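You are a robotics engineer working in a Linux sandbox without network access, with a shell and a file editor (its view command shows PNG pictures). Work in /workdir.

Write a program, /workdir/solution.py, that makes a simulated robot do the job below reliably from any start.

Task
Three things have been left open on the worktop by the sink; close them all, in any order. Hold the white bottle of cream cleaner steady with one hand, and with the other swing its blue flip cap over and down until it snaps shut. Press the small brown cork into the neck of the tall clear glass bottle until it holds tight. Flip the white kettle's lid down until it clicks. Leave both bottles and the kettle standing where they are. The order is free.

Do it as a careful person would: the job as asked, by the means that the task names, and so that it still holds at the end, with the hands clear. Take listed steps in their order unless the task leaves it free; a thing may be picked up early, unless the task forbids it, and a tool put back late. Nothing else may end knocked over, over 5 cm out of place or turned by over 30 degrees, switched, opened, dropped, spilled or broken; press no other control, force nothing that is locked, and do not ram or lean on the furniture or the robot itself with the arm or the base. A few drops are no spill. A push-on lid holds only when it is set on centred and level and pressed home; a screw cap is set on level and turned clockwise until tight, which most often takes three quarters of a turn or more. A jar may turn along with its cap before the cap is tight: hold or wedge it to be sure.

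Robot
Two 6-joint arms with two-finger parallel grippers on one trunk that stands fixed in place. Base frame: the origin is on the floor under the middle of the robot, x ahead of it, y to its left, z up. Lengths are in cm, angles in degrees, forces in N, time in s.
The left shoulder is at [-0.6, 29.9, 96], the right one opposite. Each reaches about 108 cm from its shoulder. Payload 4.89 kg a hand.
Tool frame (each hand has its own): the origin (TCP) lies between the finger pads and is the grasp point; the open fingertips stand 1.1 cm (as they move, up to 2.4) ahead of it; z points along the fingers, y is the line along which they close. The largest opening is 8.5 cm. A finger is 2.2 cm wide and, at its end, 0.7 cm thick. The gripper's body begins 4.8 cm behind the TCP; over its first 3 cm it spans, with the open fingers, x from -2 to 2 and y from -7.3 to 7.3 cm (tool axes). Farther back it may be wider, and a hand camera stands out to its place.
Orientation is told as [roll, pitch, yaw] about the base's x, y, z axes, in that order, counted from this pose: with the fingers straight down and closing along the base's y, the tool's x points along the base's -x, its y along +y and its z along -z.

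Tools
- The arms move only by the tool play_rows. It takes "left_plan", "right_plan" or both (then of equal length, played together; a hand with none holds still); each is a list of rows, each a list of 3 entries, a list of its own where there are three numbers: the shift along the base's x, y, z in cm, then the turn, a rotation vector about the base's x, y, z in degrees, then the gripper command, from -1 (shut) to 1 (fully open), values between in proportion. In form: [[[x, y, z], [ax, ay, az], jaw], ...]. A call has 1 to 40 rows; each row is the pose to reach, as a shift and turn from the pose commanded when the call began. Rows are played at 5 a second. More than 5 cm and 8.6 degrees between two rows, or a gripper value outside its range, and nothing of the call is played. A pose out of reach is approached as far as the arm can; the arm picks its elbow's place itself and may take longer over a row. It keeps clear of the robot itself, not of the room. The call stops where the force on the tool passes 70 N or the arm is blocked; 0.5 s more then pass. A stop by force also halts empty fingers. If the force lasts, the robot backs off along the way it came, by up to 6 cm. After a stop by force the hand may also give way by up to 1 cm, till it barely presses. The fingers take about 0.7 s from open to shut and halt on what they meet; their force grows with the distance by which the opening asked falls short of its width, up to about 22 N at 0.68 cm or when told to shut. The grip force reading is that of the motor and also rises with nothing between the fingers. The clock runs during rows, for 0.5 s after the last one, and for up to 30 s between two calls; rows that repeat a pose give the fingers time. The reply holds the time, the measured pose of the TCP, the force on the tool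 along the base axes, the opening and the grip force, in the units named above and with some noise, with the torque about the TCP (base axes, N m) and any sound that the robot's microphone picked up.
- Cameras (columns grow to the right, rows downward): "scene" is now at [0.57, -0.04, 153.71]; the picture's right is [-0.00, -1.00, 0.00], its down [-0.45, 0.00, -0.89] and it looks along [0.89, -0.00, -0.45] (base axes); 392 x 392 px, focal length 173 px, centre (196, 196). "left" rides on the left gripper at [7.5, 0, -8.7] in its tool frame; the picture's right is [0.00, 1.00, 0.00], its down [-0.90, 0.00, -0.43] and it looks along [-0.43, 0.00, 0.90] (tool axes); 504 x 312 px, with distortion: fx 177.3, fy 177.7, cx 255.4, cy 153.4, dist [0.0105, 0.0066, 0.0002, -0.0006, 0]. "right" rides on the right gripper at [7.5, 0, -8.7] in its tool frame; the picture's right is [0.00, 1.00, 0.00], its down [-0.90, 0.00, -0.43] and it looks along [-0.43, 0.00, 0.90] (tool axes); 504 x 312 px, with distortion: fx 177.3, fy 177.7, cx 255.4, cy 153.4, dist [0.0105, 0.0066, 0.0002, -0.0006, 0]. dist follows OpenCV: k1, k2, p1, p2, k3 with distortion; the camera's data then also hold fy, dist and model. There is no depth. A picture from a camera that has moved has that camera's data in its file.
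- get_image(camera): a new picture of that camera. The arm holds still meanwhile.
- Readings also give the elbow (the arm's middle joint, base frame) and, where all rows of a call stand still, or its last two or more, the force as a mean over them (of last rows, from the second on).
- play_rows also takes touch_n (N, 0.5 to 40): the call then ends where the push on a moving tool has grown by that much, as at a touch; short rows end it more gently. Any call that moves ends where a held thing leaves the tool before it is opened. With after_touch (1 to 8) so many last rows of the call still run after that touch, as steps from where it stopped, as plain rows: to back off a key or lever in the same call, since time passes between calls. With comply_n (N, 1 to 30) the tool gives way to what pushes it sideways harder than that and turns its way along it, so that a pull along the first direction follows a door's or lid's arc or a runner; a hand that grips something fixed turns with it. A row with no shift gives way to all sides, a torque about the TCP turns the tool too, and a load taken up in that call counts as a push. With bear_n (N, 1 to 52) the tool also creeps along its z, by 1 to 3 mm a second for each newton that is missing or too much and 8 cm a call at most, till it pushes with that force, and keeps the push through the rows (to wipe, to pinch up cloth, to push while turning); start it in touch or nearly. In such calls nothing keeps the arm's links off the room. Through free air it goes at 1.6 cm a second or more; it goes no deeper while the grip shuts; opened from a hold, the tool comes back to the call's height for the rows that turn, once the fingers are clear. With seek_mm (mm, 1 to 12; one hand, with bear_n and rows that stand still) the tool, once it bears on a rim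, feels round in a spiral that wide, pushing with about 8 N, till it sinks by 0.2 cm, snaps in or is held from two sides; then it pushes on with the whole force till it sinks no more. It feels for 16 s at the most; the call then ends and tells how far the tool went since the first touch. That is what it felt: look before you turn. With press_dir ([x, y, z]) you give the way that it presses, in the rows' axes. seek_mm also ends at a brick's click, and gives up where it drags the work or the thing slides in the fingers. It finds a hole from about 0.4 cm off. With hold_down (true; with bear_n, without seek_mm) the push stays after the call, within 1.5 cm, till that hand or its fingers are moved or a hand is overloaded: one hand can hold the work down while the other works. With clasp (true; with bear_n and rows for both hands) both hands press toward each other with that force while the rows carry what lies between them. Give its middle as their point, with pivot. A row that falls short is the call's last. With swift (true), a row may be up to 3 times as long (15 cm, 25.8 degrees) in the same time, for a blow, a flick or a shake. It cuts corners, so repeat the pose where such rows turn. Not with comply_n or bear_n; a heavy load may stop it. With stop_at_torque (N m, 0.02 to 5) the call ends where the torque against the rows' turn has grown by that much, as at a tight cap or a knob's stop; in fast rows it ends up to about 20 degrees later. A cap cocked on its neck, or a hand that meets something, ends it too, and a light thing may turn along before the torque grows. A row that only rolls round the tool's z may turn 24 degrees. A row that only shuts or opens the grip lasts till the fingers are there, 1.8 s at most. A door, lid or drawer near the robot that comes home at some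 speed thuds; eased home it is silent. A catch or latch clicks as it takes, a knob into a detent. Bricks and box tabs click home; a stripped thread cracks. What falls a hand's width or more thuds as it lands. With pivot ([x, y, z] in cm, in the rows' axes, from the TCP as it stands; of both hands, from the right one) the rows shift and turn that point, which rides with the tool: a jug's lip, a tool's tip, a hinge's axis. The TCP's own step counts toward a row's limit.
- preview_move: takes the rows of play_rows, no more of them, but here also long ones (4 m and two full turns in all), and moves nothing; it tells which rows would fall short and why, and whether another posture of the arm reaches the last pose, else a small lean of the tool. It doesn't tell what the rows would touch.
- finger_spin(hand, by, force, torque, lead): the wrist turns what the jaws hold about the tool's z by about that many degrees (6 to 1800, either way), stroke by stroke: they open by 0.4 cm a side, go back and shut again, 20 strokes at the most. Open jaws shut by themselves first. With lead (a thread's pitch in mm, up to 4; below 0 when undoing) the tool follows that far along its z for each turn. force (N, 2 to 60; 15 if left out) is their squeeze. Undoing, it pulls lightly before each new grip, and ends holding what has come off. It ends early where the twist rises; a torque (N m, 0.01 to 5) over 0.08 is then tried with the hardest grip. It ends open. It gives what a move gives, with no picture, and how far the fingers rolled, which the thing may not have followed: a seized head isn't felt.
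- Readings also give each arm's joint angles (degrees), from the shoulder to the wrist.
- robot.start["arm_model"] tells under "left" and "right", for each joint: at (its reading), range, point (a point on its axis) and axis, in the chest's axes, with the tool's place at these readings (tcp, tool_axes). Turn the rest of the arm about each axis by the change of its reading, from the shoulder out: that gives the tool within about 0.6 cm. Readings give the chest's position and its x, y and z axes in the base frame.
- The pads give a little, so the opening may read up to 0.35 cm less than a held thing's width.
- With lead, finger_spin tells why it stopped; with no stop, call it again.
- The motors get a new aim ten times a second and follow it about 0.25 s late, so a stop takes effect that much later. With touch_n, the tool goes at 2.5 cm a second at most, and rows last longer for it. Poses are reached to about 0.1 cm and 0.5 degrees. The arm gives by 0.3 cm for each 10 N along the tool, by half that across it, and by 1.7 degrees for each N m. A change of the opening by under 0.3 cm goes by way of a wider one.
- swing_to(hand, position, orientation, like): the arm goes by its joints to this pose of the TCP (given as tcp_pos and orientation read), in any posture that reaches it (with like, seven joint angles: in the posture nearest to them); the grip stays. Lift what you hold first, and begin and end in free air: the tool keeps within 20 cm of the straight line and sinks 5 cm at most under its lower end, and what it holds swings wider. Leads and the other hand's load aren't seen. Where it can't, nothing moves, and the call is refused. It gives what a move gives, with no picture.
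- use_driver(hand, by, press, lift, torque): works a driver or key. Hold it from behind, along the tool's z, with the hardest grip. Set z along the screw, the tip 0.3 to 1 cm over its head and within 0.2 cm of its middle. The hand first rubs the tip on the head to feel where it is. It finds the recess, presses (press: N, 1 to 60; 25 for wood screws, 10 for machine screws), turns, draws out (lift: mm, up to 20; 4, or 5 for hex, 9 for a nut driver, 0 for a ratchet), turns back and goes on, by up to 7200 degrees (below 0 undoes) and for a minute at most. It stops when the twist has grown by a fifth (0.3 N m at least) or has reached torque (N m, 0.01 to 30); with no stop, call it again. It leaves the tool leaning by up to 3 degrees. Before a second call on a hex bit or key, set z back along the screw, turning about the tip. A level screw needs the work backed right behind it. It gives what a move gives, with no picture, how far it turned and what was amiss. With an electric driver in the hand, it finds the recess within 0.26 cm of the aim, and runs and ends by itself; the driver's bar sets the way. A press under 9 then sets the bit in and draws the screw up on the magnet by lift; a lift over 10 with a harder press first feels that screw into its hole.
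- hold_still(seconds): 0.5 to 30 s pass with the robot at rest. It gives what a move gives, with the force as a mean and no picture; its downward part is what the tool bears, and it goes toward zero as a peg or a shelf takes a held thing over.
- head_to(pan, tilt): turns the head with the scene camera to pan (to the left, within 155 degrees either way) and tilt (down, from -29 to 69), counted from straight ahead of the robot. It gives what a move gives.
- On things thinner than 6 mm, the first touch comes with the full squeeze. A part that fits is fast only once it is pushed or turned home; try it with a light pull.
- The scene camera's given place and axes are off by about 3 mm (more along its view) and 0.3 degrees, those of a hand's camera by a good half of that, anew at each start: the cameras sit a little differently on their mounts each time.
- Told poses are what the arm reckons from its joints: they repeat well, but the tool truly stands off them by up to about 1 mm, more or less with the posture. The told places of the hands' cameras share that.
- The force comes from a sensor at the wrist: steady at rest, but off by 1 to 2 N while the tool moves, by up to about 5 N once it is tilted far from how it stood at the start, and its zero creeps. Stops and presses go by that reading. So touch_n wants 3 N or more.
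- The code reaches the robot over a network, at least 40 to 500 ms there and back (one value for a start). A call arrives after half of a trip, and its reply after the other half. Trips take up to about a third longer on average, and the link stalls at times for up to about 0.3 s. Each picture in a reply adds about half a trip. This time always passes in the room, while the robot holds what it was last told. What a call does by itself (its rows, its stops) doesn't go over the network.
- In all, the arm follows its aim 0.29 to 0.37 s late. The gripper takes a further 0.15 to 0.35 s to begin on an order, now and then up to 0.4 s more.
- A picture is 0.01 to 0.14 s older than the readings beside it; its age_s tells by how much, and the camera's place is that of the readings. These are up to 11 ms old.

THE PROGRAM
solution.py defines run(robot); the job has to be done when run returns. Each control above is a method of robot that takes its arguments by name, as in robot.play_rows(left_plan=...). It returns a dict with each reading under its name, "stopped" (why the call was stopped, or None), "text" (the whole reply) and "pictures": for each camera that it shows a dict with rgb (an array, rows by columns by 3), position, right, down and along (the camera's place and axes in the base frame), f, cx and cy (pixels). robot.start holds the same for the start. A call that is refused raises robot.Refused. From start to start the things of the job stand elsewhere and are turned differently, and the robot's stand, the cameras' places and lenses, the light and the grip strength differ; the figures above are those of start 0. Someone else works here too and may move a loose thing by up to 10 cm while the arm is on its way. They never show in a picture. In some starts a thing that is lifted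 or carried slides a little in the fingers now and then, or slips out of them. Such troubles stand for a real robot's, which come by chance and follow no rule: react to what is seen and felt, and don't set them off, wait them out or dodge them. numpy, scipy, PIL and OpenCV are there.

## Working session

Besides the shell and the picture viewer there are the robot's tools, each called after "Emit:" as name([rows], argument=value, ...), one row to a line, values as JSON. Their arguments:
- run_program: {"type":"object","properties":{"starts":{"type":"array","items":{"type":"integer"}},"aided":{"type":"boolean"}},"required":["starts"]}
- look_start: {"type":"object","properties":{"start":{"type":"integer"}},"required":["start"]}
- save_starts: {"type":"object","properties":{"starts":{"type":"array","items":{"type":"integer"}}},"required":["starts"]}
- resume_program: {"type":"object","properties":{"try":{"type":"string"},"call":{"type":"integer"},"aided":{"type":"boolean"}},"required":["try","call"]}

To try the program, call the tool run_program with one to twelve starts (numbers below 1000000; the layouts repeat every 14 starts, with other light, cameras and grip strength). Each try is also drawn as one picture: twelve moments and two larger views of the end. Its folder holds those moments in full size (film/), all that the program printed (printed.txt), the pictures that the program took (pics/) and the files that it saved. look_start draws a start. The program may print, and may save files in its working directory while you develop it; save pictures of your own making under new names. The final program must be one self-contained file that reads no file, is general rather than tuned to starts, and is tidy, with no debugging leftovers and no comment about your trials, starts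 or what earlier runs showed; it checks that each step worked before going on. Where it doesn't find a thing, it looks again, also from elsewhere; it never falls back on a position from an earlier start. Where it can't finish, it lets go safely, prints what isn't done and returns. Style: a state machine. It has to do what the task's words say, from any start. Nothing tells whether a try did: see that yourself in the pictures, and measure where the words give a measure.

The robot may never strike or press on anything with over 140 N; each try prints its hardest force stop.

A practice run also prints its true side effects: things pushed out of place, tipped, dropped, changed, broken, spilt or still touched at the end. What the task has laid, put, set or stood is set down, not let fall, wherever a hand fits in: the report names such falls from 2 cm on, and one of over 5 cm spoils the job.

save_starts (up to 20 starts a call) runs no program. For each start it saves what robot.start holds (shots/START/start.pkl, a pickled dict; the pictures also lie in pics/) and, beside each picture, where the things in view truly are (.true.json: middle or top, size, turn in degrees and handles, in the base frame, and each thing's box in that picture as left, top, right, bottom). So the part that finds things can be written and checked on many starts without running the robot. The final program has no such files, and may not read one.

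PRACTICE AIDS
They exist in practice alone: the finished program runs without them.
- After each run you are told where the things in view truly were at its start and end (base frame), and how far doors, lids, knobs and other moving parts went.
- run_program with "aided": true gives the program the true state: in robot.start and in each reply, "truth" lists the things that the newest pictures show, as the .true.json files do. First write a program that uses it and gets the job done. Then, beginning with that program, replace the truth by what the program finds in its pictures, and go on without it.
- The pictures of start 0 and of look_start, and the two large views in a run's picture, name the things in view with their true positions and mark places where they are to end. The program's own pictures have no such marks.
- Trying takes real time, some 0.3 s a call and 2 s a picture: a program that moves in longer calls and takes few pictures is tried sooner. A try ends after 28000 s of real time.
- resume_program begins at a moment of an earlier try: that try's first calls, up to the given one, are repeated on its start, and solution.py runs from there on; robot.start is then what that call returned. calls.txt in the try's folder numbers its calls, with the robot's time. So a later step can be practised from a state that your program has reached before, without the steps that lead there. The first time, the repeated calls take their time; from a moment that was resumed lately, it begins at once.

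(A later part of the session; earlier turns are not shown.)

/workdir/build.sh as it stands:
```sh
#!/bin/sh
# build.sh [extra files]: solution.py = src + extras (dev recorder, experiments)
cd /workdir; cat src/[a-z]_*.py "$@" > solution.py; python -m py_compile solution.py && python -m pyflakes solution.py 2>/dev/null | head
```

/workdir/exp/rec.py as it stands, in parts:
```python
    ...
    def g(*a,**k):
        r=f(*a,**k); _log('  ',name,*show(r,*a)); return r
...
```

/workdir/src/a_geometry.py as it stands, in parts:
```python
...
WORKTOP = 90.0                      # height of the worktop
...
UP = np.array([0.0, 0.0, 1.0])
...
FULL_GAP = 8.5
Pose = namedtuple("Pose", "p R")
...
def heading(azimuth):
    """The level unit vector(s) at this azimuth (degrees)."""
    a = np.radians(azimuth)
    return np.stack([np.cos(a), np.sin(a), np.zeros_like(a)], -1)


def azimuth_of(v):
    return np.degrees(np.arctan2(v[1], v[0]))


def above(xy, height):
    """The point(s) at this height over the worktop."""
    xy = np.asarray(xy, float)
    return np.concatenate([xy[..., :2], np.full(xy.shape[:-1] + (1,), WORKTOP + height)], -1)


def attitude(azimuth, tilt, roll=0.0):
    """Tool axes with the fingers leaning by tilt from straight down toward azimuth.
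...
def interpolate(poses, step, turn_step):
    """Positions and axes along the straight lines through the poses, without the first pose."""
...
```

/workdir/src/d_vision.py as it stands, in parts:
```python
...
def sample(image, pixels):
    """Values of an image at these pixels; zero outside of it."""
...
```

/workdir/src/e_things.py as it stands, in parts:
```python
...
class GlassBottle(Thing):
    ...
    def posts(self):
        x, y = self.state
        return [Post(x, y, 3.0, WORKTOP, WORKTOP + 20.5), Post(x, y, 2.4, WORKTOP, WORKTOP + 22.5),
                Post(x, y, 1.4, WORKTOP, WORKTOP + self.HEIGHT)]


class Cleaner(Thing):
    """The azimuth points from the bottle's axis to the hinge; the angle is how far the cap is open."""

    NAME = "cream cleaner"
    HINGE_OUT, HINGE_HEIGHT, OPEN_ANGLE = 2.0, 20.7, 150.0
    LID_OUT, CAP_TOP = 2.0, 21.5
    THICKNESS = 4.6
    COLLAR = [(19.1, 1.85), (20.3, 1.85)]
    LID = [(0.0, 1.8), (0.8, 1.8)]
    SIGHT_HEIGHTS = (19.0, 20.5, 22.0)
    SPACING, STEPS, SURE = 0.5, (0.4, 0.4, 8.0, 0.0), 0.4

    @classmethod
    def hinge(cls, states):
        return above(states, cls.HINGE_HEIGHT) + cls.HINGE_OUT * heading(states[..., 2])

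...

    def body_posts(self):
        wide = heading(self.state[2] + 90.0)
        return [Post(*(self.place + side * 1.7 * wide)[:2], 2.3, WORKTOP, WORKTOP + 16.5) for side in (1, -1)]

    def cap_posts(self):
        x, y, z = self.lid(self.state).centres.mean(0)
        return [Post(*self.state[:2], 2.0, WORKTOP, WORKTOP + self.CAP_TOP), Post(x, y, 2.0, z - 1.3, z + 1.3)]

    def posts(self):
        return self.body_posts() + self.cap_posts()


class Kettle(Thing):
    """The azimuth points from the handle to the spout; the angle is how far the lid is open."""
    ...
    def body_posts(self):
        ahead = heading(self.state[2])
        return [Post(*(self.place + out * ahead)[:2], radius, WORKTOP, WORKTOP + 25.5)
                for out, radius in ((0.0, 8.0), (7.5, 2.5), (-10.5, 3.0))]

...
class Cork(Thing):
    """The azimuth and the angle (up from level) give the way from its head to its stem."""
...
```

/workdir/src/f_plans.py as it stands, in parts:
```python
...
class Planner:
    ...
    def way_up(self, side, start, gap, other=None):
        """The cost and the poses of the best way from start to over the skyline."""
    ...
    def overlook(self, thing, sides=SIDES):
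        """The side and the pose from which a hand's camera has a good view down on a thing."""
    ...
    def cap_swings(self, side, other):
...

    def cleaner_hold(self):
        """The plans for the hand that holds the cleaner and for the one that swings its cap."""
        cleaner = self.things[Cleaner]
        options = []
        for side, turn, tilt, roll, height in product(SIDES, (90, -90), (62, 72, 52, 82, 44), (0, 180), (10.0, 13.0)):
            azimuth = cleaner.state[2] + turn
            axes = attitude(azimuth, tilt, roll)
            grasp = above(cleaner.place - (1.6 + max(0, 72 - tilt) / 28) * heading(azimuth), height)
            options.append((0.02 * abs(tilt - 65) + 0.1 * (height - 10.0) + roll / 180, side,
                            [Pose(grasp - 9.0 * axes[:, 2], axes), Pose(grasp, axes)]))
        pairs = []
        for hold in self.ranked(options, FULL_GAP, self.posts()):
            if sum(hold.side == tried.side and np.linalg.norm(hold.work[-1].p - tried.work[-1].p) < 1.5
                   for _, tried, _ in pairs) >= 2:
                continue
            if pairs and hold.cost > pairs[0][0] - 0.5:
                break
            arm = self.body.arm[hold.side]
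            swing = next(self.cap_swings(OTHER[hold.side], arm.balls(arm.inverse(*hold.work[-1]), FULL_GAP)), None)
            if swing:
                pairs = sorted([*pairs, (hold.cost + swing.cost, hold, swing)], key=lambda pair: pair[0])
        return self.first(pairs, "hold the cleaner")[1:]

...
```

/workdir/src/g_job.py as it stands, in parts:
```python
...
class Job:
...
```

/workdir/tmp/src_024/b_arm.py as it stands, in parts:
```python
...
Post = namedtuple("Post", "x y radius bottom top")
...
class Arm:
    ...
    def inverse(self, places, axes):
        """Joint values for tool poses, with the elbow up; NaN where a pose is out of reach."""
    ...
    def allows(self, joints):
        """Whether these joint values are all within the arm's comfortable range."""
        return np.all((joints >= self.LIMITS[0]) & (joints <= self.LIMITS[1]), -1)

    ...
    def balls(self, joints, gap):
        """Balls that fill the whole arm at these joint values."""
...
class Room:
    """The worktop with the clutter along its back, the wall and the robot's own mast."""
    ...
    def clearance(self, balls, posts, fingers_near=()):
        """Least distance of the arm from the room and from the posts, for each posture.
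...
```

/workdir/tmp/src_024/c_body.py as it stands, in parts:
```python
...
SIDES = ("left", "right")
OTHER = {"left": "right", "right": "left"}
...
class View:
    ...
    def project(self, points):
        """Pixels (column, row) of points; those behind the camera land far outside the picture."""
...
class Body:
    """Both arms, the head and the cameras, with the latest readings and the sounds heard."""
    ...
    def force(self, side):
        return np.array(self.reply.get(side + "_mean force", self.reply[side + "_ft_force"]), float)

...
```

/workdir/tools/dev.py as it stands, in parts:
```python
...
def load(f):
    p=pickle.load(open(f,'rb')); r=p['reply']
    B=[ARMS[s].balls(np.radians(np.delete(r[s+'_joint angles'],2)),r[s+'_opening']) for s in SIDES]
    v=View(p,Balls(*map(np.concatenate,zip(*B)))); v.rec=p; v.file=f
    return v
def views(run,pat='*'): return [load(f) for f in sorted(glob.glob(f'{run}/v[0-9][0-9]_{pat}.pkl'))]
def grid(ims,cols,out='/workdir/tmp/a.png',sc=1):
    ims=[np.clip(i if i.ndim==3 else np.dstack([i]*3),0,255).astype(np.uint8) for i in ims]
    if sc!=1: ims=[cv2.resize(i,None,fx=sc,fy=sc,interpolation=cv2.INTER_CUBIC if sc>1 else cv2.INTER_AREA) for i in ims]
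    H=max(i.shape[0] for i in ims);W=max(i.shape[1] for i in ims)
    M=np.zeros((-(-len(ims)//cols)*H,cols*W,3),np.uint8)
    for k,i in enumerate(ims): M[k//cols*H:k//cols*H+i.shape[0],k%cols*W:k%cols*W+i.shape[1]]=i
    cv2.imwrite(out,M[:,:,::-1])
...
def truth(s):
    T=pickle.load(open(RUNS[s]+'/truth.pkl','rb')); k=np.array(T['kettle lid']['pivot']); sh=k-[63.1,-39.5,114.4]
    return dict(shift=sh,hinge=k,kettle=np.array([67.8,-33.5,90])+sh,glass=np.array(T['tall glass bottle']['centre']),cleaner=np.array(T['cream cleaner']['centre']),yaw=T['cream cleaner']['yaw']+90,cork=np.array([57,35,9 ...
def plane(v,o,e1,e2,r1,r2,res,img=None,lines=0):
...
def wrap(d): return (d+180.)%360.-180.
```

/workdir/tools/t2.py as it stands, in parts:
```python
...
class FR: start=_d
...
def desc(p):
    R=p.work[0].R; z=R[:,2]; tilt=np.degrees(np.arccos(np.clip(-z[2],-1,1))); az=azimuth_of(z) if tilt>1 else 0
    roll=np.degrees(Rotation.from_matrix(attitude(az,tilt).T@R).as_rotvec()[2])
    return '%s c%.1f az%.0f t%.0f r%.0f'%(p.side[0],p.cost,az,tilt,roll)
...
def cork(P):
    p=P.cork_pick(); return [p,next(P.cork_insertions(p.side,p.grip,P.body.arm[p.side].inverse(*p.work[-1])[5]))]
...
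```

```bash
cd /workdir && cat tools/t8.py; cat tools/t2.py | head -40; python - <<'EOF'
exec(open('/workdir/tools/dev.py').read())
np.set_printoptions(precision=1,suppress=True,linewidth=200)
for s in range(14):
    t=truth(s); d=lambda a,b: np.hypot(*(t[a]-t[b])[:2])
    print(s,t['shift'][:2],'cl',t['cleaner'][:2]-t['shift'][:2],'gl',t['glass'][:2]-t['shift'][:2],'cl-gl %.0f gl-cork %.0f cl-cork %.0f cl-ket %.0f'%(d('cleaner','glass'),d('glass','cork'),d('cleaner','cork'),d('cleaner','kettle')))
EOF
```

```text
__name__='x'; exec(open('tools/t2.py').read())
def diag(P,b,th,hold,swing):
    ha=b.arm[hold.side]; ob=ha.balls(ha.inverse(*hold.work[-1]),FULL_GAP); a=b.arm[swing.side]; out=''
    for name,poses in (('desc',swing.descent),('work',swing.work)):
        q=a.inverse(*interpolate([poses[0],*poses],1.0,7.5)); B=a.balls(q,0.0)
        d=lambda posts:(distance_to_posts(B.centres,posts)-B.radii)
        c=d(th[Cleaner].posts())
        out+=' %s: glass %.1f cap pad %.1f rest %.1f room %.1f arm %.1f elbow %.0f lim %.0f'%(name,d(th[GlassBottle].posts()).min(),c[:,:12].min(),c[:,12:].min(),b.room.clearance(B,[]).min(),distance_between(B,ob).min(),np.degrees(q[:,2].min()),np.degrees(np.minimum(q-a.LIMITS[0],a.LIMITS[1]-q)[:,[0,1,3,4,5]].min()))
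    return out
if len(sys.argv)>1:
  rng=np.random.default_rng(int(sys.argv[1]))
  for s in map(int,sys.argv[3:]):
    for i in range(int(sys.argv[2])):
        b,th,P=world(s); th[Kettle].state[3]=0
        if i: th[Cleaner].state[:3]+=rng.normal(size=3)*[.25,.25,2.5]; th[GlassBottle].state+=rng.normal(size=2)*.25
        t=time.time()
        try: h,w=P.cleaner_hold(); print(s,desc(h),'|',desc(w),w.descent[0].p-w.work[0].p,diag(P,b,th,h,w) if i==0 else '','%.0fs'%(time.time()-t))
        except Setback as e: print(s,'FAIL %.0fs'%(time.time()-t))
exec(open('tools/dev.py').read())
np.set_printoptions(precision=1,suppress=True,linewidth=220)
class FR: start=_d
def world(s):
    T=truth(s); b=Body(FR); b.room=Room(43+T['shift'][0])
    th={Kettle:Kettle([*T['kettle'][:2],52,82],1),Cleaner:Cleaner([*T['cleaner'][:2],T['yaw'],150],1),GlassBottle:GlassBottle(T['glass'][:2],1),Cork:Cork([*T['cork'][:2],0,-90],1)}
    return b,th,Planner(b,th)
def desc(p):
    R=p.work[0].R; z=R[:,2]; tilt=np.degrees(np.arccos(np.clip(-z[2],-1,1))); az=azimuth_of(z) if tilt>1 else 0
    roll=np.degrees(Rotation.from_matrix(attitude(az,tilt).T@R).as_rotvec()[2])
    return '%s c%.1f az%.0f t%.0f r%.0f'%(p.side[0],p.cost,az,tilt,roll)
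def tryit(f):
    t=time.time()
    try: r=f(); r=' | '.join(map(desc,[r] if isinstance(r,Plan) else r))
    except Setback as e: r='FAIL '+str(e)
    return r+' %.1fs'%(time.time()-t)
def cork(P):
    p=P.cork_pick(); return [p,next(P.cork_insertions(p.side,p.grip,P.body.arm[p.side].inverse(*p.work[-1])[5]))]
if __name__=='__main__':
  for s in sorted(RUNS):
    b,th,P=world(s)
    k=tryit(P.lid_flip); th[Kettle].state[3]=0
    c=tryit(P.cleaner_hold); th[Cleaner].state[3]=0
    print(s,k,'##',c,'##',tryit(lambda:cork(P)))
0 [0. 0.] cl [ 60.2 -13.5] gl [59.3 45.8] cl-gl 59 gl-cork 11 cl-cork 49 cl-ket 21
1 [0. 0.] cl [53.6 23.5] gl [68.9 13.6] cl-gl 18 gl-cork 24 cl-cork 12 cl-ket 59
2 [ 5. -5.] cl [59. -5.] gl [56.2 28.1] cl-gl 33 gl-cork 7 cl-cork 40 cl-ket 30
3 [0. 0.] cl [53.3  2.2] gl [69.3 40. ] cl-gl 41 gl-cork 13 cl-cork 33 cl-ket 39
4 [0. 0.] cl [49.1 -6.8] gl [63.4 30.2] cl-gl 40 gl-cork 8 cl-cork 43 cl-ket 33
5 [5. 5.] cl [47.9 18. ] gl [64.5 37.8] cl-gl 26 gl-cork 8 cl-cork 19 cl-ket 55
6 [ 0. -5.] cl [50.7  9. ] gl [61.4  4.2] cl-gl 12 gl-cork 31 cl-cork 27 cl-ket 46
7 [0. 0.] cl [60.5 23.7] gl [69.4 12.6] cl-gl 14 gl-cork 26 cl-cork 12 cl-ket 58
8 [0. 0.] cl [ 48.3 -12.7] gl [70.1 17.7] cl-gl 37 gl-cork 22 cl-cork 48 cl-ket 29
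9 [5. 5.] cl [ 67.3 -15.6] gl [67.1 34. ] cl-gl 50 gl-cork 10 cl-cork 52 cl-ket 18
10 [-5. -5.] cl [64.1 -8.3] gl [71.2 22.4] cl-gl 32 gl-cork 19 cl-cork 44 cl-ket 25
11 [0. 0.] cl [67.7 -1.4] gl [49.5  9.4] cl-gl 21 gl-cork 27 cl-cork 38 cl-ket 32
12 [0. 0.] cl [58.4  7. ] gl [47.4 32.5] cl-gl 28 gl-cork 10 cl-cork 28 cl-ket 42
13 [5. 5.] cl [59.9 -3.2] gl [56.3 13.4] cl-gl 17 gl-cork 22 cl-cork 38 cl-ket 31
```

```bash
cd /workdir && cat > tools/t16.py <<'EOF'
__name__='x'; exec(open('tools/t2.py').read()); __name__='__main__'
def rworld(seed):
    rng=np.random.default_rng(seed); sh=rng.choice([-5,0,0,5],2)
    k=np.array([67.8,-33.5])+sh; ck=np.array([57,35])+sh
    while True:
        c=rng.uniform([47,-16],[69,25])+sh; g=rng.uniform([47,2],[72,47])+sh; n=np.linalg.norm
        if n(c-g)>11.5 and n(g-ck)>6.5 and n(c-ck)>11 and n(c-k)>17.5 and c[0]<74 and g[0]<74: break
    b=Body(FR); b.room=Room(43+sh[0])
    th={Kettle:Kettle([*k,52,82],1),Cleaner:Cleaner([*c,rng.uniform(0,360),150],1),GlassBottle:GlassBottle(g,1),Cork:Cork([*ck,0,-90],1)}
    return b,th,Planner(b,th),sh
def job(seed):
    b,th,P,sh=rworld(seed); out=[]; cost=[]
    def T(f):
        try:
            r=f(); r=[r] if isinstance(r,Plan) else r; cost.append(max(p.cost for p in r)); return '%.0f'%cost[-1]
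        except (Setback,AttributeError): cost.append(999); return 'FAIL'
    t=time.time()
    for k in (Kettle,Cleaner,Cork):
        try: P.overlook(th[k])
        except Setback: out.append('NOLOOK'+k.NAME); cost.append(999)
    out.append(T(P.lid_flip)); th[Kettle].state[3]=0
    out.append(T(P.cleaner_hold)); th[Cleaner].state[3]=0
    out.append(T(lambda:cork(P)))
    return max(cost),f'{seed} {" ".join(out)} sh{sh} cl{th[Cleaner].state[:3]} gl{th[GlassBottle].state} {time.time()-t:.0f}s'
if len(sys.argv)>1:
    import multiprocessing as mp
    with mp.Pool(2) as PP:
        R=PP.map(job,range(int(sys.argv[1]),int(sys.argv[2])),1)
    print(len(R),'fail',sum(c>900 for c,_ in R),'tight',sum(15<c<900 for c,_ in R))
    for c,l in sorted(R,reverse=True)[:25]: print(l)
EOF
time OMP_NUM_THREADS=1 OPENBLAS_NUM_THREADS=1 python tools/t16.py 0 150
```

```text
150 fail 17 tight 5
95 0 FAIL 0 sh[0 0] cl[ 67.1  -6.7 171.6] gl[56.5 20.5] 0s
94 0 FAIL 0 sh[-5 -5] cl[59.4  8.6 94.4] gl[43.1 11.8] 0s
93 0 FAIL 0 sh[5 5] cl[ 56.2  27.3 288.9] gl[53.1 15.7] 1s
92 0 FAIL 0 sh[0 0] cl[ 65.9 -14.6  15.2] gl[47.1 30.7] 3s
86 0 FAIL 0 sh[5 0] cl[ 69.5  23.3 123.2] gl[55.3 20.2] 0s
74 0 FAIL 0 sh[-5  5] cl[ 53.5  16.7 188.8] gl[58.7 32.4] 5s
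7 0 FAIL 0 sh[5 0] cl[ 71.7  15.8 314.5] gl[57.6 15.5] 0s
37 0 FAIL 0 sh[-5  0] cl[ 56.6 -13.2 162. ] gl[59.6 16.4] 2s
30 0 FAIL 0 sh[-5 -5] cl[ 61.1  -7.6 213. ] gl[44.7 14.9] 1s
28 0 FAIL 0 sh[0 5] cl[ 66.5  20.4 118.6] gl[47.8  9.3] 0s
148 0 FAIL 1 sh[-5  0] cl[ 62.8  19.3 232.1] gl[47.5 29.6] 0s
143 0 FAIL 0 sh[5 0] cl[71.4 -0.1 45.2] gl[54.9 22.2] 0s
141 0 FAIL 0 sh[0 0] cl[ 68.9 -15.9 216.1] gl[51.5 26.3] 3s
136 0 FAIL 0 sh[ 5 -5] cl[ 63.1  17.8 291.3] gl[57.3  4.9] 0s
118 0 FAIL 0 sh[0 5] cl[67.6  0.4 13.2] gl[52.4 30.9] 0s
110 0 FAIL 0 sh[0 5] cl[ 66.3  -8.2 160.4] gl[64.6 11.4] 0s
1 0 FAIL 0 sh[0 0] cl[ 67.9 -10.1 152.4] gl[70.7 16. ] 0s
78 0 59 0 sh[0 0] cl[ 67.1   5.2 205.1] gl[67.9 18.8] 1s
116 0 48 0 sh[-5 -5] cl[ 55.2  -8.7 180.7] gl[55.7 11.1] 1s
54 0 31 0 sh[ 0 -5] cl[ 58.4 -17.7 163.9] gl[61.4  0.9] 0s
108 0 19 0 sh[-5  5] cl[55.9 -6.2 27.3] gl[50.8 17.8] 3s
73 0 1 18 sh[5 0] cl[ 52.7  19.  260.4] gl[56.3 40. ] 1s
72 0 0 11 sh[5 5] cl[ 52.1  -1.5 111.8] gl[54.9 39.2] 0s
82 0 7 0 sh[0 5] cl[ 65.8  -2.1 338.1] gl[71.5 25.4] 1s
101 0 6 0 sh[0 5] cl[67.3 24.6 80.8] gl[56.1 50.8] 2s
real	1m3.460s
user	2m4.437s
sys	0m0.841s
```

```bash
cd /workdir && cat > tools/t17.py <<'EOF'
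import sys; A=sys.argv[1:]; sys.argv=sys.argv[:1]
exec(open('tools/t16.py').read())
for seed in map(int,A):
    b,th,P,sh=rworld(seed); th[Kettle].state[3]=0; c=th[Cleaner]; print('==',seed,c.state[:3],th[GlassBottle].state,th[Kettle].state[:2])
    for side,turn in product(SIDES,(90,-90)):
        best=None
        for tilt,roll,height in product((62,72,52,82,44),(0,180),(10.,13.)):
            az=c.state[2]+turn; axes=attitude(az,tilt,roll); g=above(c.place-(1.6+max(0,72-tilt)/28)*heading(az),height)
            poses=[Pose(g-9*axes[:,2],axes),Pose(g,axes)]; a=b.arm[side]; q=a.inverse(*interpolate([poses[0],*poses],2.,7.5))
            if not a.allows(q).all(): continue
            B=a.balls(q,FULL_GAP); d={k.NAME[:2]:b.room.clearance(B,t.posts()).min() for k,t in th.items()}; d['room']=b.room.clearance(B,[]).min()
            m=min(d.values())
            if best is None or m>best[0]: best=(m,tilt,roll,height,min(d,key=d.get),poses,a,q)
        if best is None: print('  ',side,'az%.0f'%wrap(az),'unreachable',np.degrees(q[-1])); continue
        up=P.way_up(side,best[5][0],FULL_GAP)[0]
        sw=next(P.cap_swings(OTHER[side],best[6].balls(best[7][-1],FULL_GAP)),None)
        print('  ',side,'az%.0f'%wrap(az),'clear %.1f t%d r%d h%d %s'%best[:5],'up %.0f'%up,'swing',sw and desc(sw))
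EOF
OMP_NUM_THREADS=1 python tools/t17.py 95 94 93 92 86 74 7 37 30 28 148 143 141 136 118 110 1
```

```text
== 95 [ 67.1  -6.7 171.6] [56.5 20.5] [ 67.8 -33.5]
   left az-98 clear -3.4 t44 r0 h13 gl up 218 swing r c0.6 az-8 t15 r0
   left az82 unreachable [ 40.8   nan   nan   nan 125.9 -48.6]
   right az-98 unreachable [ 31.3  57.3  22.9  48.5 122.3 -41. ]
   right az82 clear -0.6 t44 r180 h13 ke up 139 swing None
== 94 [59.4  8.6 94.4] [43.1 11.8] [ 62.8 -38.5]
   left az-176 unreachable [14.  48.4 37.2 43.2 77.4 13.4]
   left az4 clear -2.5 t44 r0 h10 gl up 240 swing r c1.1 az-42 t21 r46
   right az-176 unreachable [27.   nan  nan  nan 74.5 16.7]
   right az4 clear -2.5 t44 r0 h13 gl up 226 swing l c0.6 az-86 t15 r0
== 93 [ 56.2  27.3 288.9] [53.1 15.7] [ 72.8 -28.5]
   left az19 clear -0.4 t72 r0 h10 gl up 0 swing r c28.3 az109 t30 r0
   left az-161 clear 1.6 t52 r180 h13 cr up inf swing None
   right az19 clear -0.4 t62 r0 h13 gl up 22 swing l c1.6 az133 t33 r-62
   right az-161 unreachable [40.2  nan  nan  nan 75.4 15.7]
== 92 [ 65.9 -14.6  15.2] [47.1 30.7] [ 67.8 -33.5]
   left az105 unreachable [ 41.5   nan   nan   nan 112.4 -25.3]
   left az-75 clear -3.9 t44 r0 h13 gl up 286 swing r c2.3 az0 t0 r-15
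   right az105 clear -5.6 t44 r180 h13 ke up 271 swing None
   right az-75 clear 1.6 t52 r0 h13 cr up 0 swing None
== 86 [ 69.5  23.3 123.2] [55.3 20.2] [ 72.8 -33.5]
   left az-147 unreachable [-3.9 49.4 36.  45.3 70.1 22. ]
   left az33 clear -3.1 t44 r0 h13 gl up 255 swing None
   right az-147 unreachable [36.6  nan  nan  nan 87.6  2.5]
   right az33 clear -3.1 t44 r0 h13 gl up 250 swing l c0.6 az-57 t15 r-0
== 74 [ 53.5  16.7 188.8] [58.7 32.4] [ 62.8 -28.5]
   left az-81 clear -0.9 t44 r0 h13 gl up 152 swing r c0.6 az9 t15 r-0
   left az99 clear 1.8 t62 r0 h13 cr up 1 swing None
   right az-81 unreachable [ 51.7   nan   nan   nan 120.6 -37.8]
   right az99 clear -0.5 t44 r0 h13 ke up 0 swing l c0.6 az9 t15 r-0
== 7 [ 71.7  15.8 314.5] [57.6 15.5] [ 72.8 -33.5]
   left az44 clear -2.5 t44 r0 h13 gl up 174 swing r c33.0 az94 t41 r-49
   left az-136 unreachable [-0.6 49.1 37.6 51.8 61.2 34.7]
   right az44 clear -0.7 t44 r0 h13 gl up 5 swing l c2.8 az0 t0 r46
   right az-136 unreachable [34.7  nan  nan  nan 96.8 -7.1]
== 37 [ 56.6 -13.2 162. ] [59.6 16.4] [ 62.8 -33.5]
   left az-108 clear -2.6 t44 r0 h13 gl up 171 swing r c0.6 az-18 t15 r0
   left az72 unreachable [ 49.9  64.7   9.4  47.  126.1 -49.1]
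   right az-108 clear 1.2 t44 r0 h13 gl up 2 swing None
   right az72 clear -2.0 t44 r180 h10 ke up 203 swing None
== 30 [ 61.1  -7.6 213. ] [44.7 14.9] [ 62.8 -38.5]
   left az-57 clear -5.7 t52 r0 h13 gl up 317 swing r c0.3 az33 t30 r-0
   left az123 unreachable [ 36.8   nan   nan   nan 103.9 -14.8]
   right az-57 clear -2.7 t44 r0 h13 gl up 216 swing None
   right az123 clear 0.7 t44 r180 h13 ke up 2 swing None
== 28 [ 66.5  20.4 118.6] [47.8  9.3] [ 67.8 -28.5]
   left az-151 unreachable [-0.8 45.9 42.1 47.5 71.1 20.8]
   left az29 clear -4.5 t62 r180 h13 gl up 304 swing None
   right az-151 unreachable [35.5  nan  nan  nan 85.2  5. ]
   right az29 clear -5.0 t62 r0 h13 gl up 333 swing l c0.3 az-61 t30 r0
== 148 [ 62.8  19.3 232.1] [47.5 29.6] [ 62.8 -33.5]
   left az-38 clear -4.1 t52 r180 h13 gl up 301 swing None
   left az142 unreachable [ 16.   49.6  35.3  43.  105.  -16.1]
   right az-38 clear -4.1 t52 r180 h13 gl up 334 swing None
   right az142 unreachable [25.6  nan  nan  nan 51.6 55.3]
== 143 [71.4 -0.1 45.2] [54.9 22.2] [ 72.8 -33.5]
   left az135 unreachable [ 27.2   nan   nan   nan 102.1 -12.9]
   left az-45 clear -3.2 t62 r0 h13 gl up 163 swing r c3.5 az45 t12 r180
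   right az135 unreachable [10.4 56.4 25.2 52.8 55.2 46. ]
   right az-45 clear -1.1 t44 r0 h13 gl up 155 swing l c1.5 az-111 t33 r28
== 141 [ 68.9 -15.9 216.1] [51.5 26.3] [ 67.8 -33.5]
   left az-54 clear -1.3 t44 r0 h10 gl up 178 swing r c0.4 az36 t15 r0
   left az126 unreachable [ 37.3   nan   nan   nan 101.4 -12.1]
   right az-54 clear 1.6 t52 r0 h13 cr up 0 swing None
   right az126 clear -4.2 t44 r180 h10 ke up 316 swing None
== 136 [ 63.1  17.8 291.3] [57.3  4.9] [ 72.8 -38.5]
   left az21 clear -0.5 t62 r0 h10 gl up 3 swing r c0.4 az111 t30 r0
   left az-159 unreachable [ 2.9 43.5 46.2 48.3 73.5 17.9]
   right az21 clear -0.5 t72 r0 h10 gl up 2 swing l c0.6 az111 t15 r-0
   right az-159 unreachable [34.   nan  nan  nan 81.3  9.2]
== 118 [67.6  0.4 13.2] [52.4 30.9] [ 67.8 -28.5]
   left az103 unreachable [ 33.9   nan   nan   nan 118.2 -33.8]
   left az-77 clear -4.9 t44 r0 h10 gl up 339 swing r c3.5 az13 t12 r-0
   right az103 clear -0.3 t44 r180 h13 ke up 5 swing None
   right az-77 unreachable [ 37.8  54.   31.4  63.5 129.2 -57.5]
== 110 [ 66.3  -8.2 160.4] [64.6 11.4] [ 67.8 -28.5]
   left az-110 clear -1.6 t62 r0 h13 gl up 216 swing r c0.3 az-20 t30 r180
   left az70 unreachable [ 43.   67.7   4.6  51.3 129.6 -58.9]
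   right az-110 unreachable [ 28.9  63.2  10.4  37.7 117.4 -32.5]
   right az70 clear -3.6 t44 r0 h13 ke up 271 swing l c0.6 az-20 t15 r-0
== 1 [ 67.9 -10.1 152.4] [70.7 16. ] [ 67.8 -33.5]
   left az-118 clear -4.5 t44 r0 h13 gl up 185 swing r c0.6 az-28 t15 r-0
   left az62 unreachable [ 43.8  63.9  13.8  62.7 131.8 -68. ]
   right az-118 unreachable [ 25.8   nan   nan   nan 114.5 -28.1]
   right az62 clear -1.4 t44 r0 h13 ke up 177 swing l c0.6 az-28 t15 r-0
```

```bash
cd /workdir; cp -r src tmp/src_032 && python - <<'EOF'
exec(open('/workdir/tools/dev.py').read())
import json
for f in glob.glob('shots/0/pics/*scene*.true.json')[:1]:
    for t in json.load(open(f)) if isinstance(json.load(open(f)),list) else json.load(open(f)).get('things',[]):
        if 'cleaner' in t['name']: print(t)
# orthographic-like reprojections of the cleaner from scene/hand views
ims=[]
TR={0:(60.2,-13.5,-58),1:(53.6,23.5,-30),2:(64,-10,-42),3:(53.3,2.2,-93),4:(49.1,-6.8,71),5:(52.9,23,85),6:(50.7,4,-116),7:(60.5,23.7,-47),8:(48.3,-12.7,-89),9:(72.3,-10.6,-159),10:(59.1,-13.3,169),11:(67.7,-1.4,-174)}
C=[]
for r in sorted(glob.glob('runs/032_start*')):
    x,y,t=TR[int(r.split('start')[1])%14]; c=np.array([x,y,90.]); n=heading(t+90.)
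    for v in views(r):
        d=above(c,12)-v.origin; D=np.linalg.norm(d); fr=abs(d@n)/D
        px=v.project(np.array([c+2*UP,c+20*UP,c+12*UP]))
        if sample(v.free,px).min()>0.9: C.append((fr*fr/D,v,c,t,fr,D))
C.sort(key=lambda x:-x[0])
for _,v,c,t,fr,D in C[:6]:
    print(v.file,round(fr,2),round(D))
    ims.append(plane(v,c,heading(float(t)),-UP,(-7,7),(-24,1),0.04,lines=2))
grid(ims,6)
EOF
```

```text
{'name': 'cream cleaner', 'centre': [60.2, -13.5, 100.3], 'size': [8.0, 4.6, 20.5], 'yaw': -58.0, 'tilt': 0, 'foot_top_z': [90.0, 110.5], 'box': [215, 221, 233, 264]}
{'name': 'cream cleaner flip lid', 'centre': [63.5, -11.4, 111.4], 'handles': [[65.0, -10.5, 112.7]], 'moves': 'turns', 'axis': [-0.53, 0.85, 0.0], 'pivot': [61.9, -12.4, 110.7], 'now': 150.0, 'shut_open': [0.0, 150.0], 'box': [216, 212, 225, 221]}
runs/032_start135/v10_sight_cork.pkl 0.81 68
runs/032_start135/v01_survey.pkl 0.79 76
runs/032_start135/v14_aim_cork.pkl 0.72 64
runs/032_start137/v10_sight_cork.pkl 0.68 59
runs/032_start129/v05_survey.pkl 0.73 73
runs/032_start136/v13_find_mouth.pkl 0.61 51
```

View /workdir/tmp/a.png

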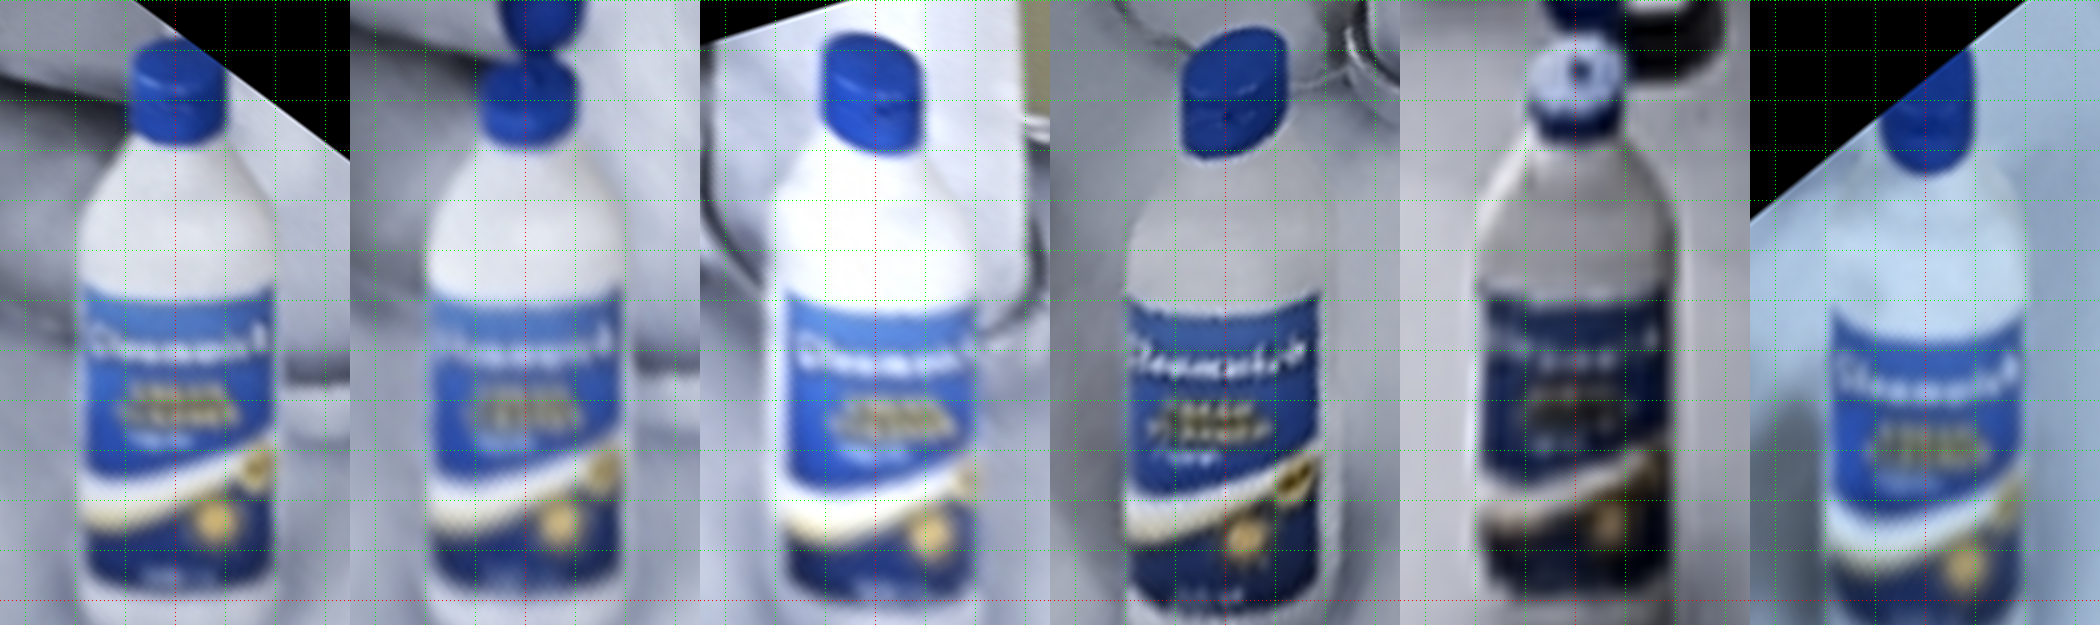

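```bash
cd /workdir && python - <<'EOF'
p='src/e_things.py'; s=open(p).read()
old=s[s.index("    def body_posts(self):\n        wide"):s.index("    def cap_posts(self):")]
new='''    def body_posts(self):
        wide = heading(self.state[2] + 90.0)
        return [Post(*(self.place + side * out * wide)[:2], 2.3, WORKTOP, WORKTOP + top)
                for out, top in ((1.7, 15.0), (0.9, 16.5)) for side in (1, -1)]

'''
s=s.replace(old,new)
open(p,'w').write(s)
p='src/f_plans.py'; s=open(p).read()
old=s[s.index("    def cleaner_hold(self):"):s.index("        pairs = []\n")]
new='''    def cleaner_grasps(self):
        """(cost, tool pose) for holding the cleaner: best by its flat sides, else from any side by its shoulder."""
        cleaner = self.things[Cleaner]
        for turn, tilt, roll, height in product((90, -90), (62, 72, 52, 82, 44), (0, 180), (10.0, 13.0)):
            azimuth = cleaner.state[2] + turn
            grasp = above(cleaner.place - (1.6 + max(0, 72 - tilt) / 28) * heading(azimuth), height)
            yield 0.02 * abs(tilt - 65) + 0.1 * (height - 10.0) + roll / 180, Pose(grasp, attitude(azimuth, tilt, roll))
        for turn, tilt, roll in product(range(0, 360, 15), (85, 72, 60), (0, 180)):
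            azimuth = cleaner.state[2] + turn
            yield (8.0 + 0.02 * (85 - tilt) + roll / 180,
                   Pose(above(cleaner.place, Cleaner.SHOULDER), attitude(azimuth, tilt, roll)))

    def cleaner_hold(self):
        """The plans for the hand that holds the cleaner and for the one that swings its cap."""
        options = [(cost, side, [Pose(grasp.p - 9.0 * grasp.R[:, 2], grasp.R), grasp])
                   for side, (cost, grasp) in product(SIDES, self.cleaner_grasps())]
'''
s=s.replace(old,new)
old=s[s.index("            if sum(hold.side == tried.side"):s.index("            if pairs and hold.cost >")]
print(old)
open(p,'w').write(s)
p='src/e_things.py'; s=open(p).read()
s=s.replace("    THICKNESS = 4.6\n","    THICKNESS, SHOULDER = 4.6, 17.0\n")
open(p,'w').write(s)
EOF
time OMP_NUM_THREADS=1 OPENBLAS_NUM_THREADS=1 python tools/t16.py 0 150
```

```text
            if sum(hold.side == tried.side and np.linalg.norm(hold.work[-1].p - tried.work[-1].p) < 1.5
                   for _, tried, _ in pairs) >= 2:
                continue

150 fail 4 tight 5
37 0 FAIL 0 sh[-5  0] cl[ 56.6 -13.2 162. ] gl[59.6 16.4] 11s
141 0 FAIL 0 sh[0 0] cl[ 68.9 -15.9 216.1] gl[51.5 26.3] 9s
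110 0 FAIL 0 sh[0 5] cl[ 66.3  -8.2 160.4] gl[64.6 11.4] 7s
1 0 FAIL 0 sh[0 0] cl[ 67.9 -10.1 152.4] gl[70.7 16. ] 10s
78 0 59 0 sh[0 0] cl[ 67.1   5.2 205.1] gl[67.9 18.8] 10s
54 0 31 0 sh[ 0 -5] cl[ 58.4 -17.7 163.9] gl[61.4  0.9] 5s
93 0 29 0 sh[5 5] cl[ 56.2  27.3 288.9] gl[53.1 15.7] 3s
73 0 1 18 sh[5 0] cl[ 52.7  19.  260.4] gl[56.3 40. ] 1s
95 0 17 0 sh[0 0] cl[ 67.1  -6.7 171.6] gl[56.5 20.5] 6s
116 0 14 0 sh[-5 -5] cl[ 55.2  -8.7 180.7] gl[55.7 11.1] 4s
72 0 0 11 sh[5 5] cl[ 52.1  -1.5 111.8] gl[54.9 39.2] 0s
28 0 10 0 sh[0 5] cl[ 66.5  20.4 118.6] gl[47.8  9.3] 2s
74 0 9 0 sh[-5  5] cl[ 53.5  16.7 188.8] gl[58.7 32.4] 8s
30 0 9 0 sh[-5 -5] cl[ 61.1  -7.6 213. ] gl[44.7 14.9] 3s
148 0 9 1 sh[-5  0] cl[ 62.8  19.3 232.1] gl[47.5 29.6] 2s
7 0 9 0 sh[5 0] cl[ 71.7  15.8 314.5] gl[57.6 15.5] 2s
86 0 9 0 sh[5 0] cl[ 69.5  23.3 123.2] gl[55.3 20.2] 2s
82 0 9 0 sh[0 5] cl[ 65.8  -2.1 338.1] gl[71.5 25.4] 3s
118 0 9 0 sh[0 5] cl[67.6  0.4 13.2] gl[52.4 30.9] 2s
108 0 9 0 sh[-5  5] cl[55.9 -6.2 27.3] gl[50.8 17.8] 1s
94 0 9 0 sh[-5 -5] cl[59.4  8.6 94.4] gl[43.1 11.8] 1s
143 0 9 0 sh[5 0] cl[71.4 -0.1 45.2] gl[54.9 22.2] 2s
92 0 9 0 sh[0 0] cl[ 65.9 -14.6  15.2] gl[47.1 30.7] 5s
136 0 9 0 sh[ 5 -5] cl[ 63.1  17.8 291.3] gl[57.3  4.9] 1s
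101 0 6 0 sh[0 5] cl[67.3 24.6 80.8] gl[56.1 50.8] 2s
real	1m40.667s
user	3m18.046s
sys	0m0.589s
```

```bash
cd /workdir && python - <<'EOF'
p='src/f_plans.py'; s=open(p).read()
s=s.replace("np.linalg.norm(hold.work[-1].p - tried.work[-1].p) < 1.5","np.linalg.norm(hold.work[0].p - tried.work[0].p) < 3.0")
s=s.replace('''        for turn, tilt, roll in product(range(0, 360, 15), (85, 72, 60), (0, 180)):''','''        for turn, tilt, roll, height in product((70, 110, -70, -110), (62, 72, 82), (0, 180), (10.0, 13.0)):
            azimuth = cleaner.state[2] + turn
            grasp = above(cleaner.place - (0.9 + max(0, 72 - tilt) / 28) * heading(azimuth), height)
            yield 10 + 0.02 * abs(tilt - 65) + 0.1 * (height - 10.0) + roll / 180, Pose(grasp, attitude(azimuth, tilt, roll))
        for turn, tilt, roll in product(range(0, 360, 15), (85, 72, 60), (0, 180)):''')
open('tmp/f_try.py','w').write(s)
EOF
cp src/f_plans.py tmp/f_keep.py; cp tmp/f_try.py src/f_plans.py; cat > tools/t18.py <<'EOF'
import sys; A=sys.argv[1:]; sys.argv=sys.argv[:1]
exec(open('tools/t16.py').read())
def one(seed):
    b,th,P,sh=rworld(seed); th[Kettle].state[3]=0; t=time.time()
    try: h,w=P.cleaner_hold(); return f'{seed} {desc(h)} h{h.work[-1].p[2]-90:.0f} turn {wrap(azimuth_of(h.work[-1].R[:,2])-th[Cleaner].state[2]):.0f} | {desc(w)} {time.time()-t:.0f}s'
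    except Setback: return f'{seed} FAIL {time.time()-t:.0f}s'
import multiprocessing as mp
with mp.Pool(2) as PP:
    for l in PP.imap(one,map(int,A)): print(l)
EOF
OMP_NUM_THREADS=1 python tools/t18.py 37 141 110 1 78 54 93 95 116 28 74 30 148 7 86 118 94 143 92 136; cp tmp/f_keep.py src/f_plans.py
```

```text
37 r c11.6 az52 t72 r0 h10 turn -110 | l c0.3 az-18 t30 r0 2s
141 l c11.5 az-34 t72 r0 h10 turn 110 | r c0.4 az36 t15 r0 6s
110 FAIL 6s
1 r c12.3 az42 t72 r0 h10 turn -110 | l c0.3 az-28 t30 r0 4s
78 l c45.2 az-45 t72 r0 h10 turn 110 | r c0.3 az25 t30 r-0 9s
54 r c11.7 az54 t62 r-0 h10 turn -110 | l c0.3 az-16 t30 r0 2s
93 l c9.4 az-86 t72 r0 h17 turn -15 | r c28.3 az109 t30 r0 5s
95 r c19.1 az62 t62 r-0 h10 turn -110 | l c0.3 az-8 t30 r-0 5s
116 r c11.7 az71 t62 r-0 h10 turn -110 | l c0.3 az1 t30 r0 3s
28 r c10.0 az59 t72 r0 h17 turn -60 | l c3.6 az-37 t33 r-152 3s
74 r c11.8 az79 t62 r0 h10 turn -110 | l c0.3 az9 t30 r-0 10s
30 l c9.1 az-102 t60 r-0 h17 turn 45 | r c4.6 az84 t52 r63 3s
148 l c9.1 az-83 t60 r0 h17 turn 45 | r c4.6 az103 t52 r63 2s
7 l c9.1 az-91 t60 r-0 h17 turn -45 | r c4.8 az84 t52 r-63 5s
86 r c9.1 az78 t60 r0 h17 turn -45 | l c4.6 az-108 t52 r-63 3s
118 r c8.8 az43 t85 r0 h17 turn 30 | l c1.6 az-98 t47 r-105 5s
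94 r c8.6 az49 t72 r0 h17 turn -45 | l c1.6 az-61 t33 r28 2s
143 r c8.8 az15 t85 r0 h17 turn -30 | l c0.9 az-111 t33 r28 2s
92 l c8.8 az-15 t85 r0 h17 turn -30 | r c2.2 az0 t0 r-15 9s
136 l c8.7 az-39 t85 r-0 h17 turn 30 | r c0.6 az111 t30 r0 1s
```

```bash
cd /workdir && cp tmp/f_try.py src/f_plans.py && cat > exp/hold.py <<'EOF'


# ---- experiment: forced families of holds
def run(robot):
    J=Job(robot); b=J.body; rng=np.random.default_rng(int(robot.start['pictures']['scene']['rgb'].sum()))
    G=Planner.cleaner_grasps
    def g(self):
        for c,p in G(self):
            turn=(azimuth_of(p.R[:,2])-self.things[Cleaner].state[2])%180
            fam='shoulder' if p.p[2]>105 else 'flat' if abs(turn-90)<1 else 'skew'
            if fam==FAMILY: yield c+rng.uniform(0,3),p
    Planner.cleaner_grasps=g
    if ANYGAP: Cleaner.THICKNESS=property(lambda s:0)
    def tell(w):
        T={t['name']:t for t in robot.get_image(camera='scene')['truth']}.get('cream cleaner')
        print(w,T and (T['centre'],T['yaw'],T['tilt']))
    grip=Body.grip
    def gr(self,side,gap):
        if J.hold and gap==0: tell('before')
        r=grip(self,side,gap)
        if J.hold and gap==0:
            R=J.hold.work[-1].R; print('turn %.0f tilt %.0f gap %.2f'%((azimuth_of(R[:,2])-J.things[Cleaner].state[2]+180)%360-180,np.degrees(np.arccos(-R[2,2])),r),'F',b.force(side)); tell('held')
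            if ANYGAP: Cleaner.THICKNESS=r
        return r
    Body.grip=gr
    J.done|={Kettle,Cork}; Job.TRIES=2
    J.run()
EOF
(cat exp/hold.py; echo "FAMILY='shoulder'; ANYGAP=True") > tmp/f.py; ./build.sh exp/rec.py tmp/f.py
```

```text
(no output)
```

Emit:
run_program(starts=[0,3,8,10,12], aided=true)

```text
start 0: the program ran to its end; ended at 73 s after 34 calls; force stops 0; side effects: none; picture: runs/033_start0/film.png
truly, at the start (base frame, cm): cream cleaner middle [60.2, -13.5, 100.3], turned -58.0 degrees; cream cleaner flip lid middle [63.5, -11.4, 111.4], turned to 150.0 degrees (shut 0.0, open 150.0); tall glass bottle middle [59.3, 45.8, 107.5], turned -180.0 degrees; kettle lid middle [63.8, -38.7, 121.4], turned to 81.9 degrees (shut 0.0, open 82.0)
truly, at the end (base frame, cm): cream cleaner middle [60.1, -13.5, 100.3], turned -53.0 degrees; cream cleaner flip lid middle [60.1, -13.5, 111.0], turned to -0.0 degrees (shut 0.0, open 150.0); tall glass bottle middle [59.3, 45.8, 107.5], turned -180.0 degrees; kettle lid middle [63.8, -38.7, 121.4], turned to 81.9 degrees (shut 0.0, open 82.0)
truly, parts that move: cream cleaner flip lid turns from 0 (shut) to 150 (open) degrees: 150 at the start, -0 to 150 on the way, -0 at the end; kettle lid turns from 0 (shut) to 82 (open) degrees: 81.9 at the start, 81.9 to 81.9 on the way, 81.9 at the end; kettle switch turns from 0 (shut) to 14 (open) degrees: -0 at the start, -0 to -0 on the way, -0 at the end
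before ([60.2, -13.5, 100.3], -58.0, 0)
turn -30 tilt 72 gap 6.20 F [ 3.3  -0.06  0.25]
held ([60.2, -13.5, 100.3], -56.0, 0)

start 3: the program ran to its end; ended at 74 s after 34 calls; force stops 0; side effects: none; picture: runs/033_start3/film.png
truly, at the start (base frame, cm): cream cleaner middle [53.3, 2.2, 100.3], turned -93.0 degrees; cream cleaner flip lid middle [57.2, 2.0, 111.4], turned to 150.0 degrees (shut 0.0, open 150.0); tall glass bottle middle [69.3, 40.0, 107.5], turned -100.0 degrees; kettle lid middle [63.8, -38.7, 121.4], turned to 81.9 degrees (shut 0.0, open 82.0)
truly, at the end (base frame, cm): cream cleaner middle [53.4, 2.0, 100.3], turned -94.0 degrees; cream cleaner flip lid middle [53.3, 2.0, 111.0], turned to -0.0 degrees (shut 0.0, open 150.0); tall glass bottle middle [69.3, 40.0, 107.5], turned -100.0 degrees; kettle lid middle [63.8, -38.7, 121.4], turned to 81.9 degrees (shut 0.0, open 82.0)
truly, parts that move: cream cleaner flip lid turns from 0 (shut) to 150 (open) degrees: 150 at the start, -0 to 150 on the way, -0 at the end; kettle lid turns from 0 (shut) to 82 (open) degrees: 81.9 at the start, 81.9 to 81.9 on the way, 81.9 at the end
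before ([53.3, 2.2, 100.3], -93.0, 0)
turn 0 tilt 72 gap 6.81 F [2.   3.34 2.98]
held ([53.4, 2.0, 100.3], -94.0, 0)

start 8: the program ran to its end; ended at 92 s after 37 calls; force stops 0; side effects: none; picture: runs/033_start8/film.png
truly, at the start (base frame, cm): cream cleaner middle [48.3, -12.7, 100.3], turned -89.0 degrees; cream cleaner flip lid middle [52.2, -12.6, 111.4], turned to 150.0 degrees (shut 0.0, open 150.0); tall glass bottle middle [70.1, 17.7, 107.5], turned -118.0 degrees; kettle lid middle [63.8, -38.7, 121.4], turned to 81.9 degrees (shut 0.0, open 82.0)
truly, at the end (base frame, cm): cream cleaner middle [48.3, -12.7, 100.3], turned -89.0 degrees; cream cleaner flip lid middle [48.3, -12.7, 111.0], turned to -0.0 degrees (shut 0.0, open 150.0); tall glass bottle middle [70.1, 17.7, 107.5], turned -118.0 degrees; kettle lid middle [63.8, -38.7, 121.4], turned to 81.9 degrees (shut 0.0, open 82.0)
truly, parts that move: cream cleaner flip lid turns from 0 (shut) to 150 (open) degrees: 150 at the start, -0 to 150 on the way, -0 at the end; kettle lid turns from 0 (shut) to 82 (open) degrees: 81.9 at the start, 81.9 to 81.9 on the way, 81.9 at the end; kettle switch turns from 0 (shut) to 14 (open) degrees: -0 at the start, -0 to -0 on the way, -0 at the end
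before ([48.3, -12.7, 100.3], -89.0, 0)
turn -30 tilt 85 gap 6.16 F [0.7  2.45 1.88]
held ([48.3, -12.7, 100.3], -89.0, 0)

start 10: the program ran to its end; ended at 89 s after 35 calls; force stops 0; side effects: tall bottle/cap tipped; picture: runs/033_start10/film.png
truly, at the start (base frame, cm): cream cleaner middle [59.1, -13.3, 100.3], turned 169.0 degrees; cream cleaner flip lid middle [58.3, -17.2, 111.4], turned to 150.0 degrees (shut 0.0, open 150.0); tall glass bottle middle [66.2, 17.4, 107.5], turned 173.0 degrees; kettle lid middle [58.8, -43.7, 121.4], turned to 81.9 degrees (shut 0.0, open 82.0)
truly, at the end (base frame, cm): cream cleaner middle [59.2, -13.2, 100.3], turned 167.0 degrees; cream cleaner flip lid middle [59.2, -13.2, 111.0], turned to -0.0 degrees (shut 0.0, open 150.0); tall glass bottle middle [66.2, 17.4, 107.5], turned 173.0 degrees; kettle lid middle [58.8, -43.7, 121.4], turned to 81.9 degrees (shut 0.0, open 82.0)
truly, parts that move: cream cleaner flip lid turns from 0 (shut) to 150 (open) degrees: 150 at the start, -0 to 150 on the way, -0 at the end; kettle lid turns from 0 (shut) to 82 (open) degrees: 81.9 at the start, 81.9 to 81.9 on the way, 81.9 at the end; kettle switch turns from 0 (shut) to 14 (open) degrees: -0 at the start, -0 to -0 on the way, -0 at the end
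before ([59.1, -13.3, 100.3], 169.0, 0)
turn 30 tilt 85 gap 6.36 F [ 3.42 -0.8   2.64]
held ([59.3, -13.3, 100.3], 169.0, 1)

start 12: the program ran to its end; ended at 82 s after 34 calls; force stops 0; side effects: none; picture: runs/033_start12/film.png
truly, at the start (base frame, cm): cream cleaner middle [58.4, 7.0, 100.3], turned -178.0 degrees; cream cleaner flip lid middle [58.5, 3.0, 111.4], turned to 150.0 degrees (shut 0.0, open 150.0); tall glass bottle middle [47.4, 32.5, 107.5], turned 19.0 degrees; kettle lid middle [63.8, -38.7, 121.4], turned to 81.9 degrees (shut 0.0, open 82.0)
truly, at the end (base frame, cm): cream cleaner middle [58.4, 7.1, 100.3], turned -172.0 degrees; cream cleaner flip lid middle [58.3, 7.2, 111.0], turned to -0.0 degrees (shut 0.0, open 150.0); tall glass bottle middle [47.4, 32.5, 107.5], turned 19.0 degrees; kettle lid middle [63.8, -38.7, 121.4], turned to 81.9 degrees (shut 0.0, open 82.0)
truly, parts that move: cream cleaner flip lid turns from 0 (shut) to 150 (open) degrees: 150 at the start, -0 to 150 on the way, -0 at the end; kettle lid turns from 0 (shut) to 82 (open) degrees: 81.9 at the start, 81.9 to 81.9 on the way, 81.9 at the end
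before ([58.4, 7.0, 100.3], -178.0, 0)
turn -30 tilt 72 gap 6.24 F [ 0.52 -0.37  1.38]
held ([58.4, 7.1, 100.3], -176.0, 0)
```

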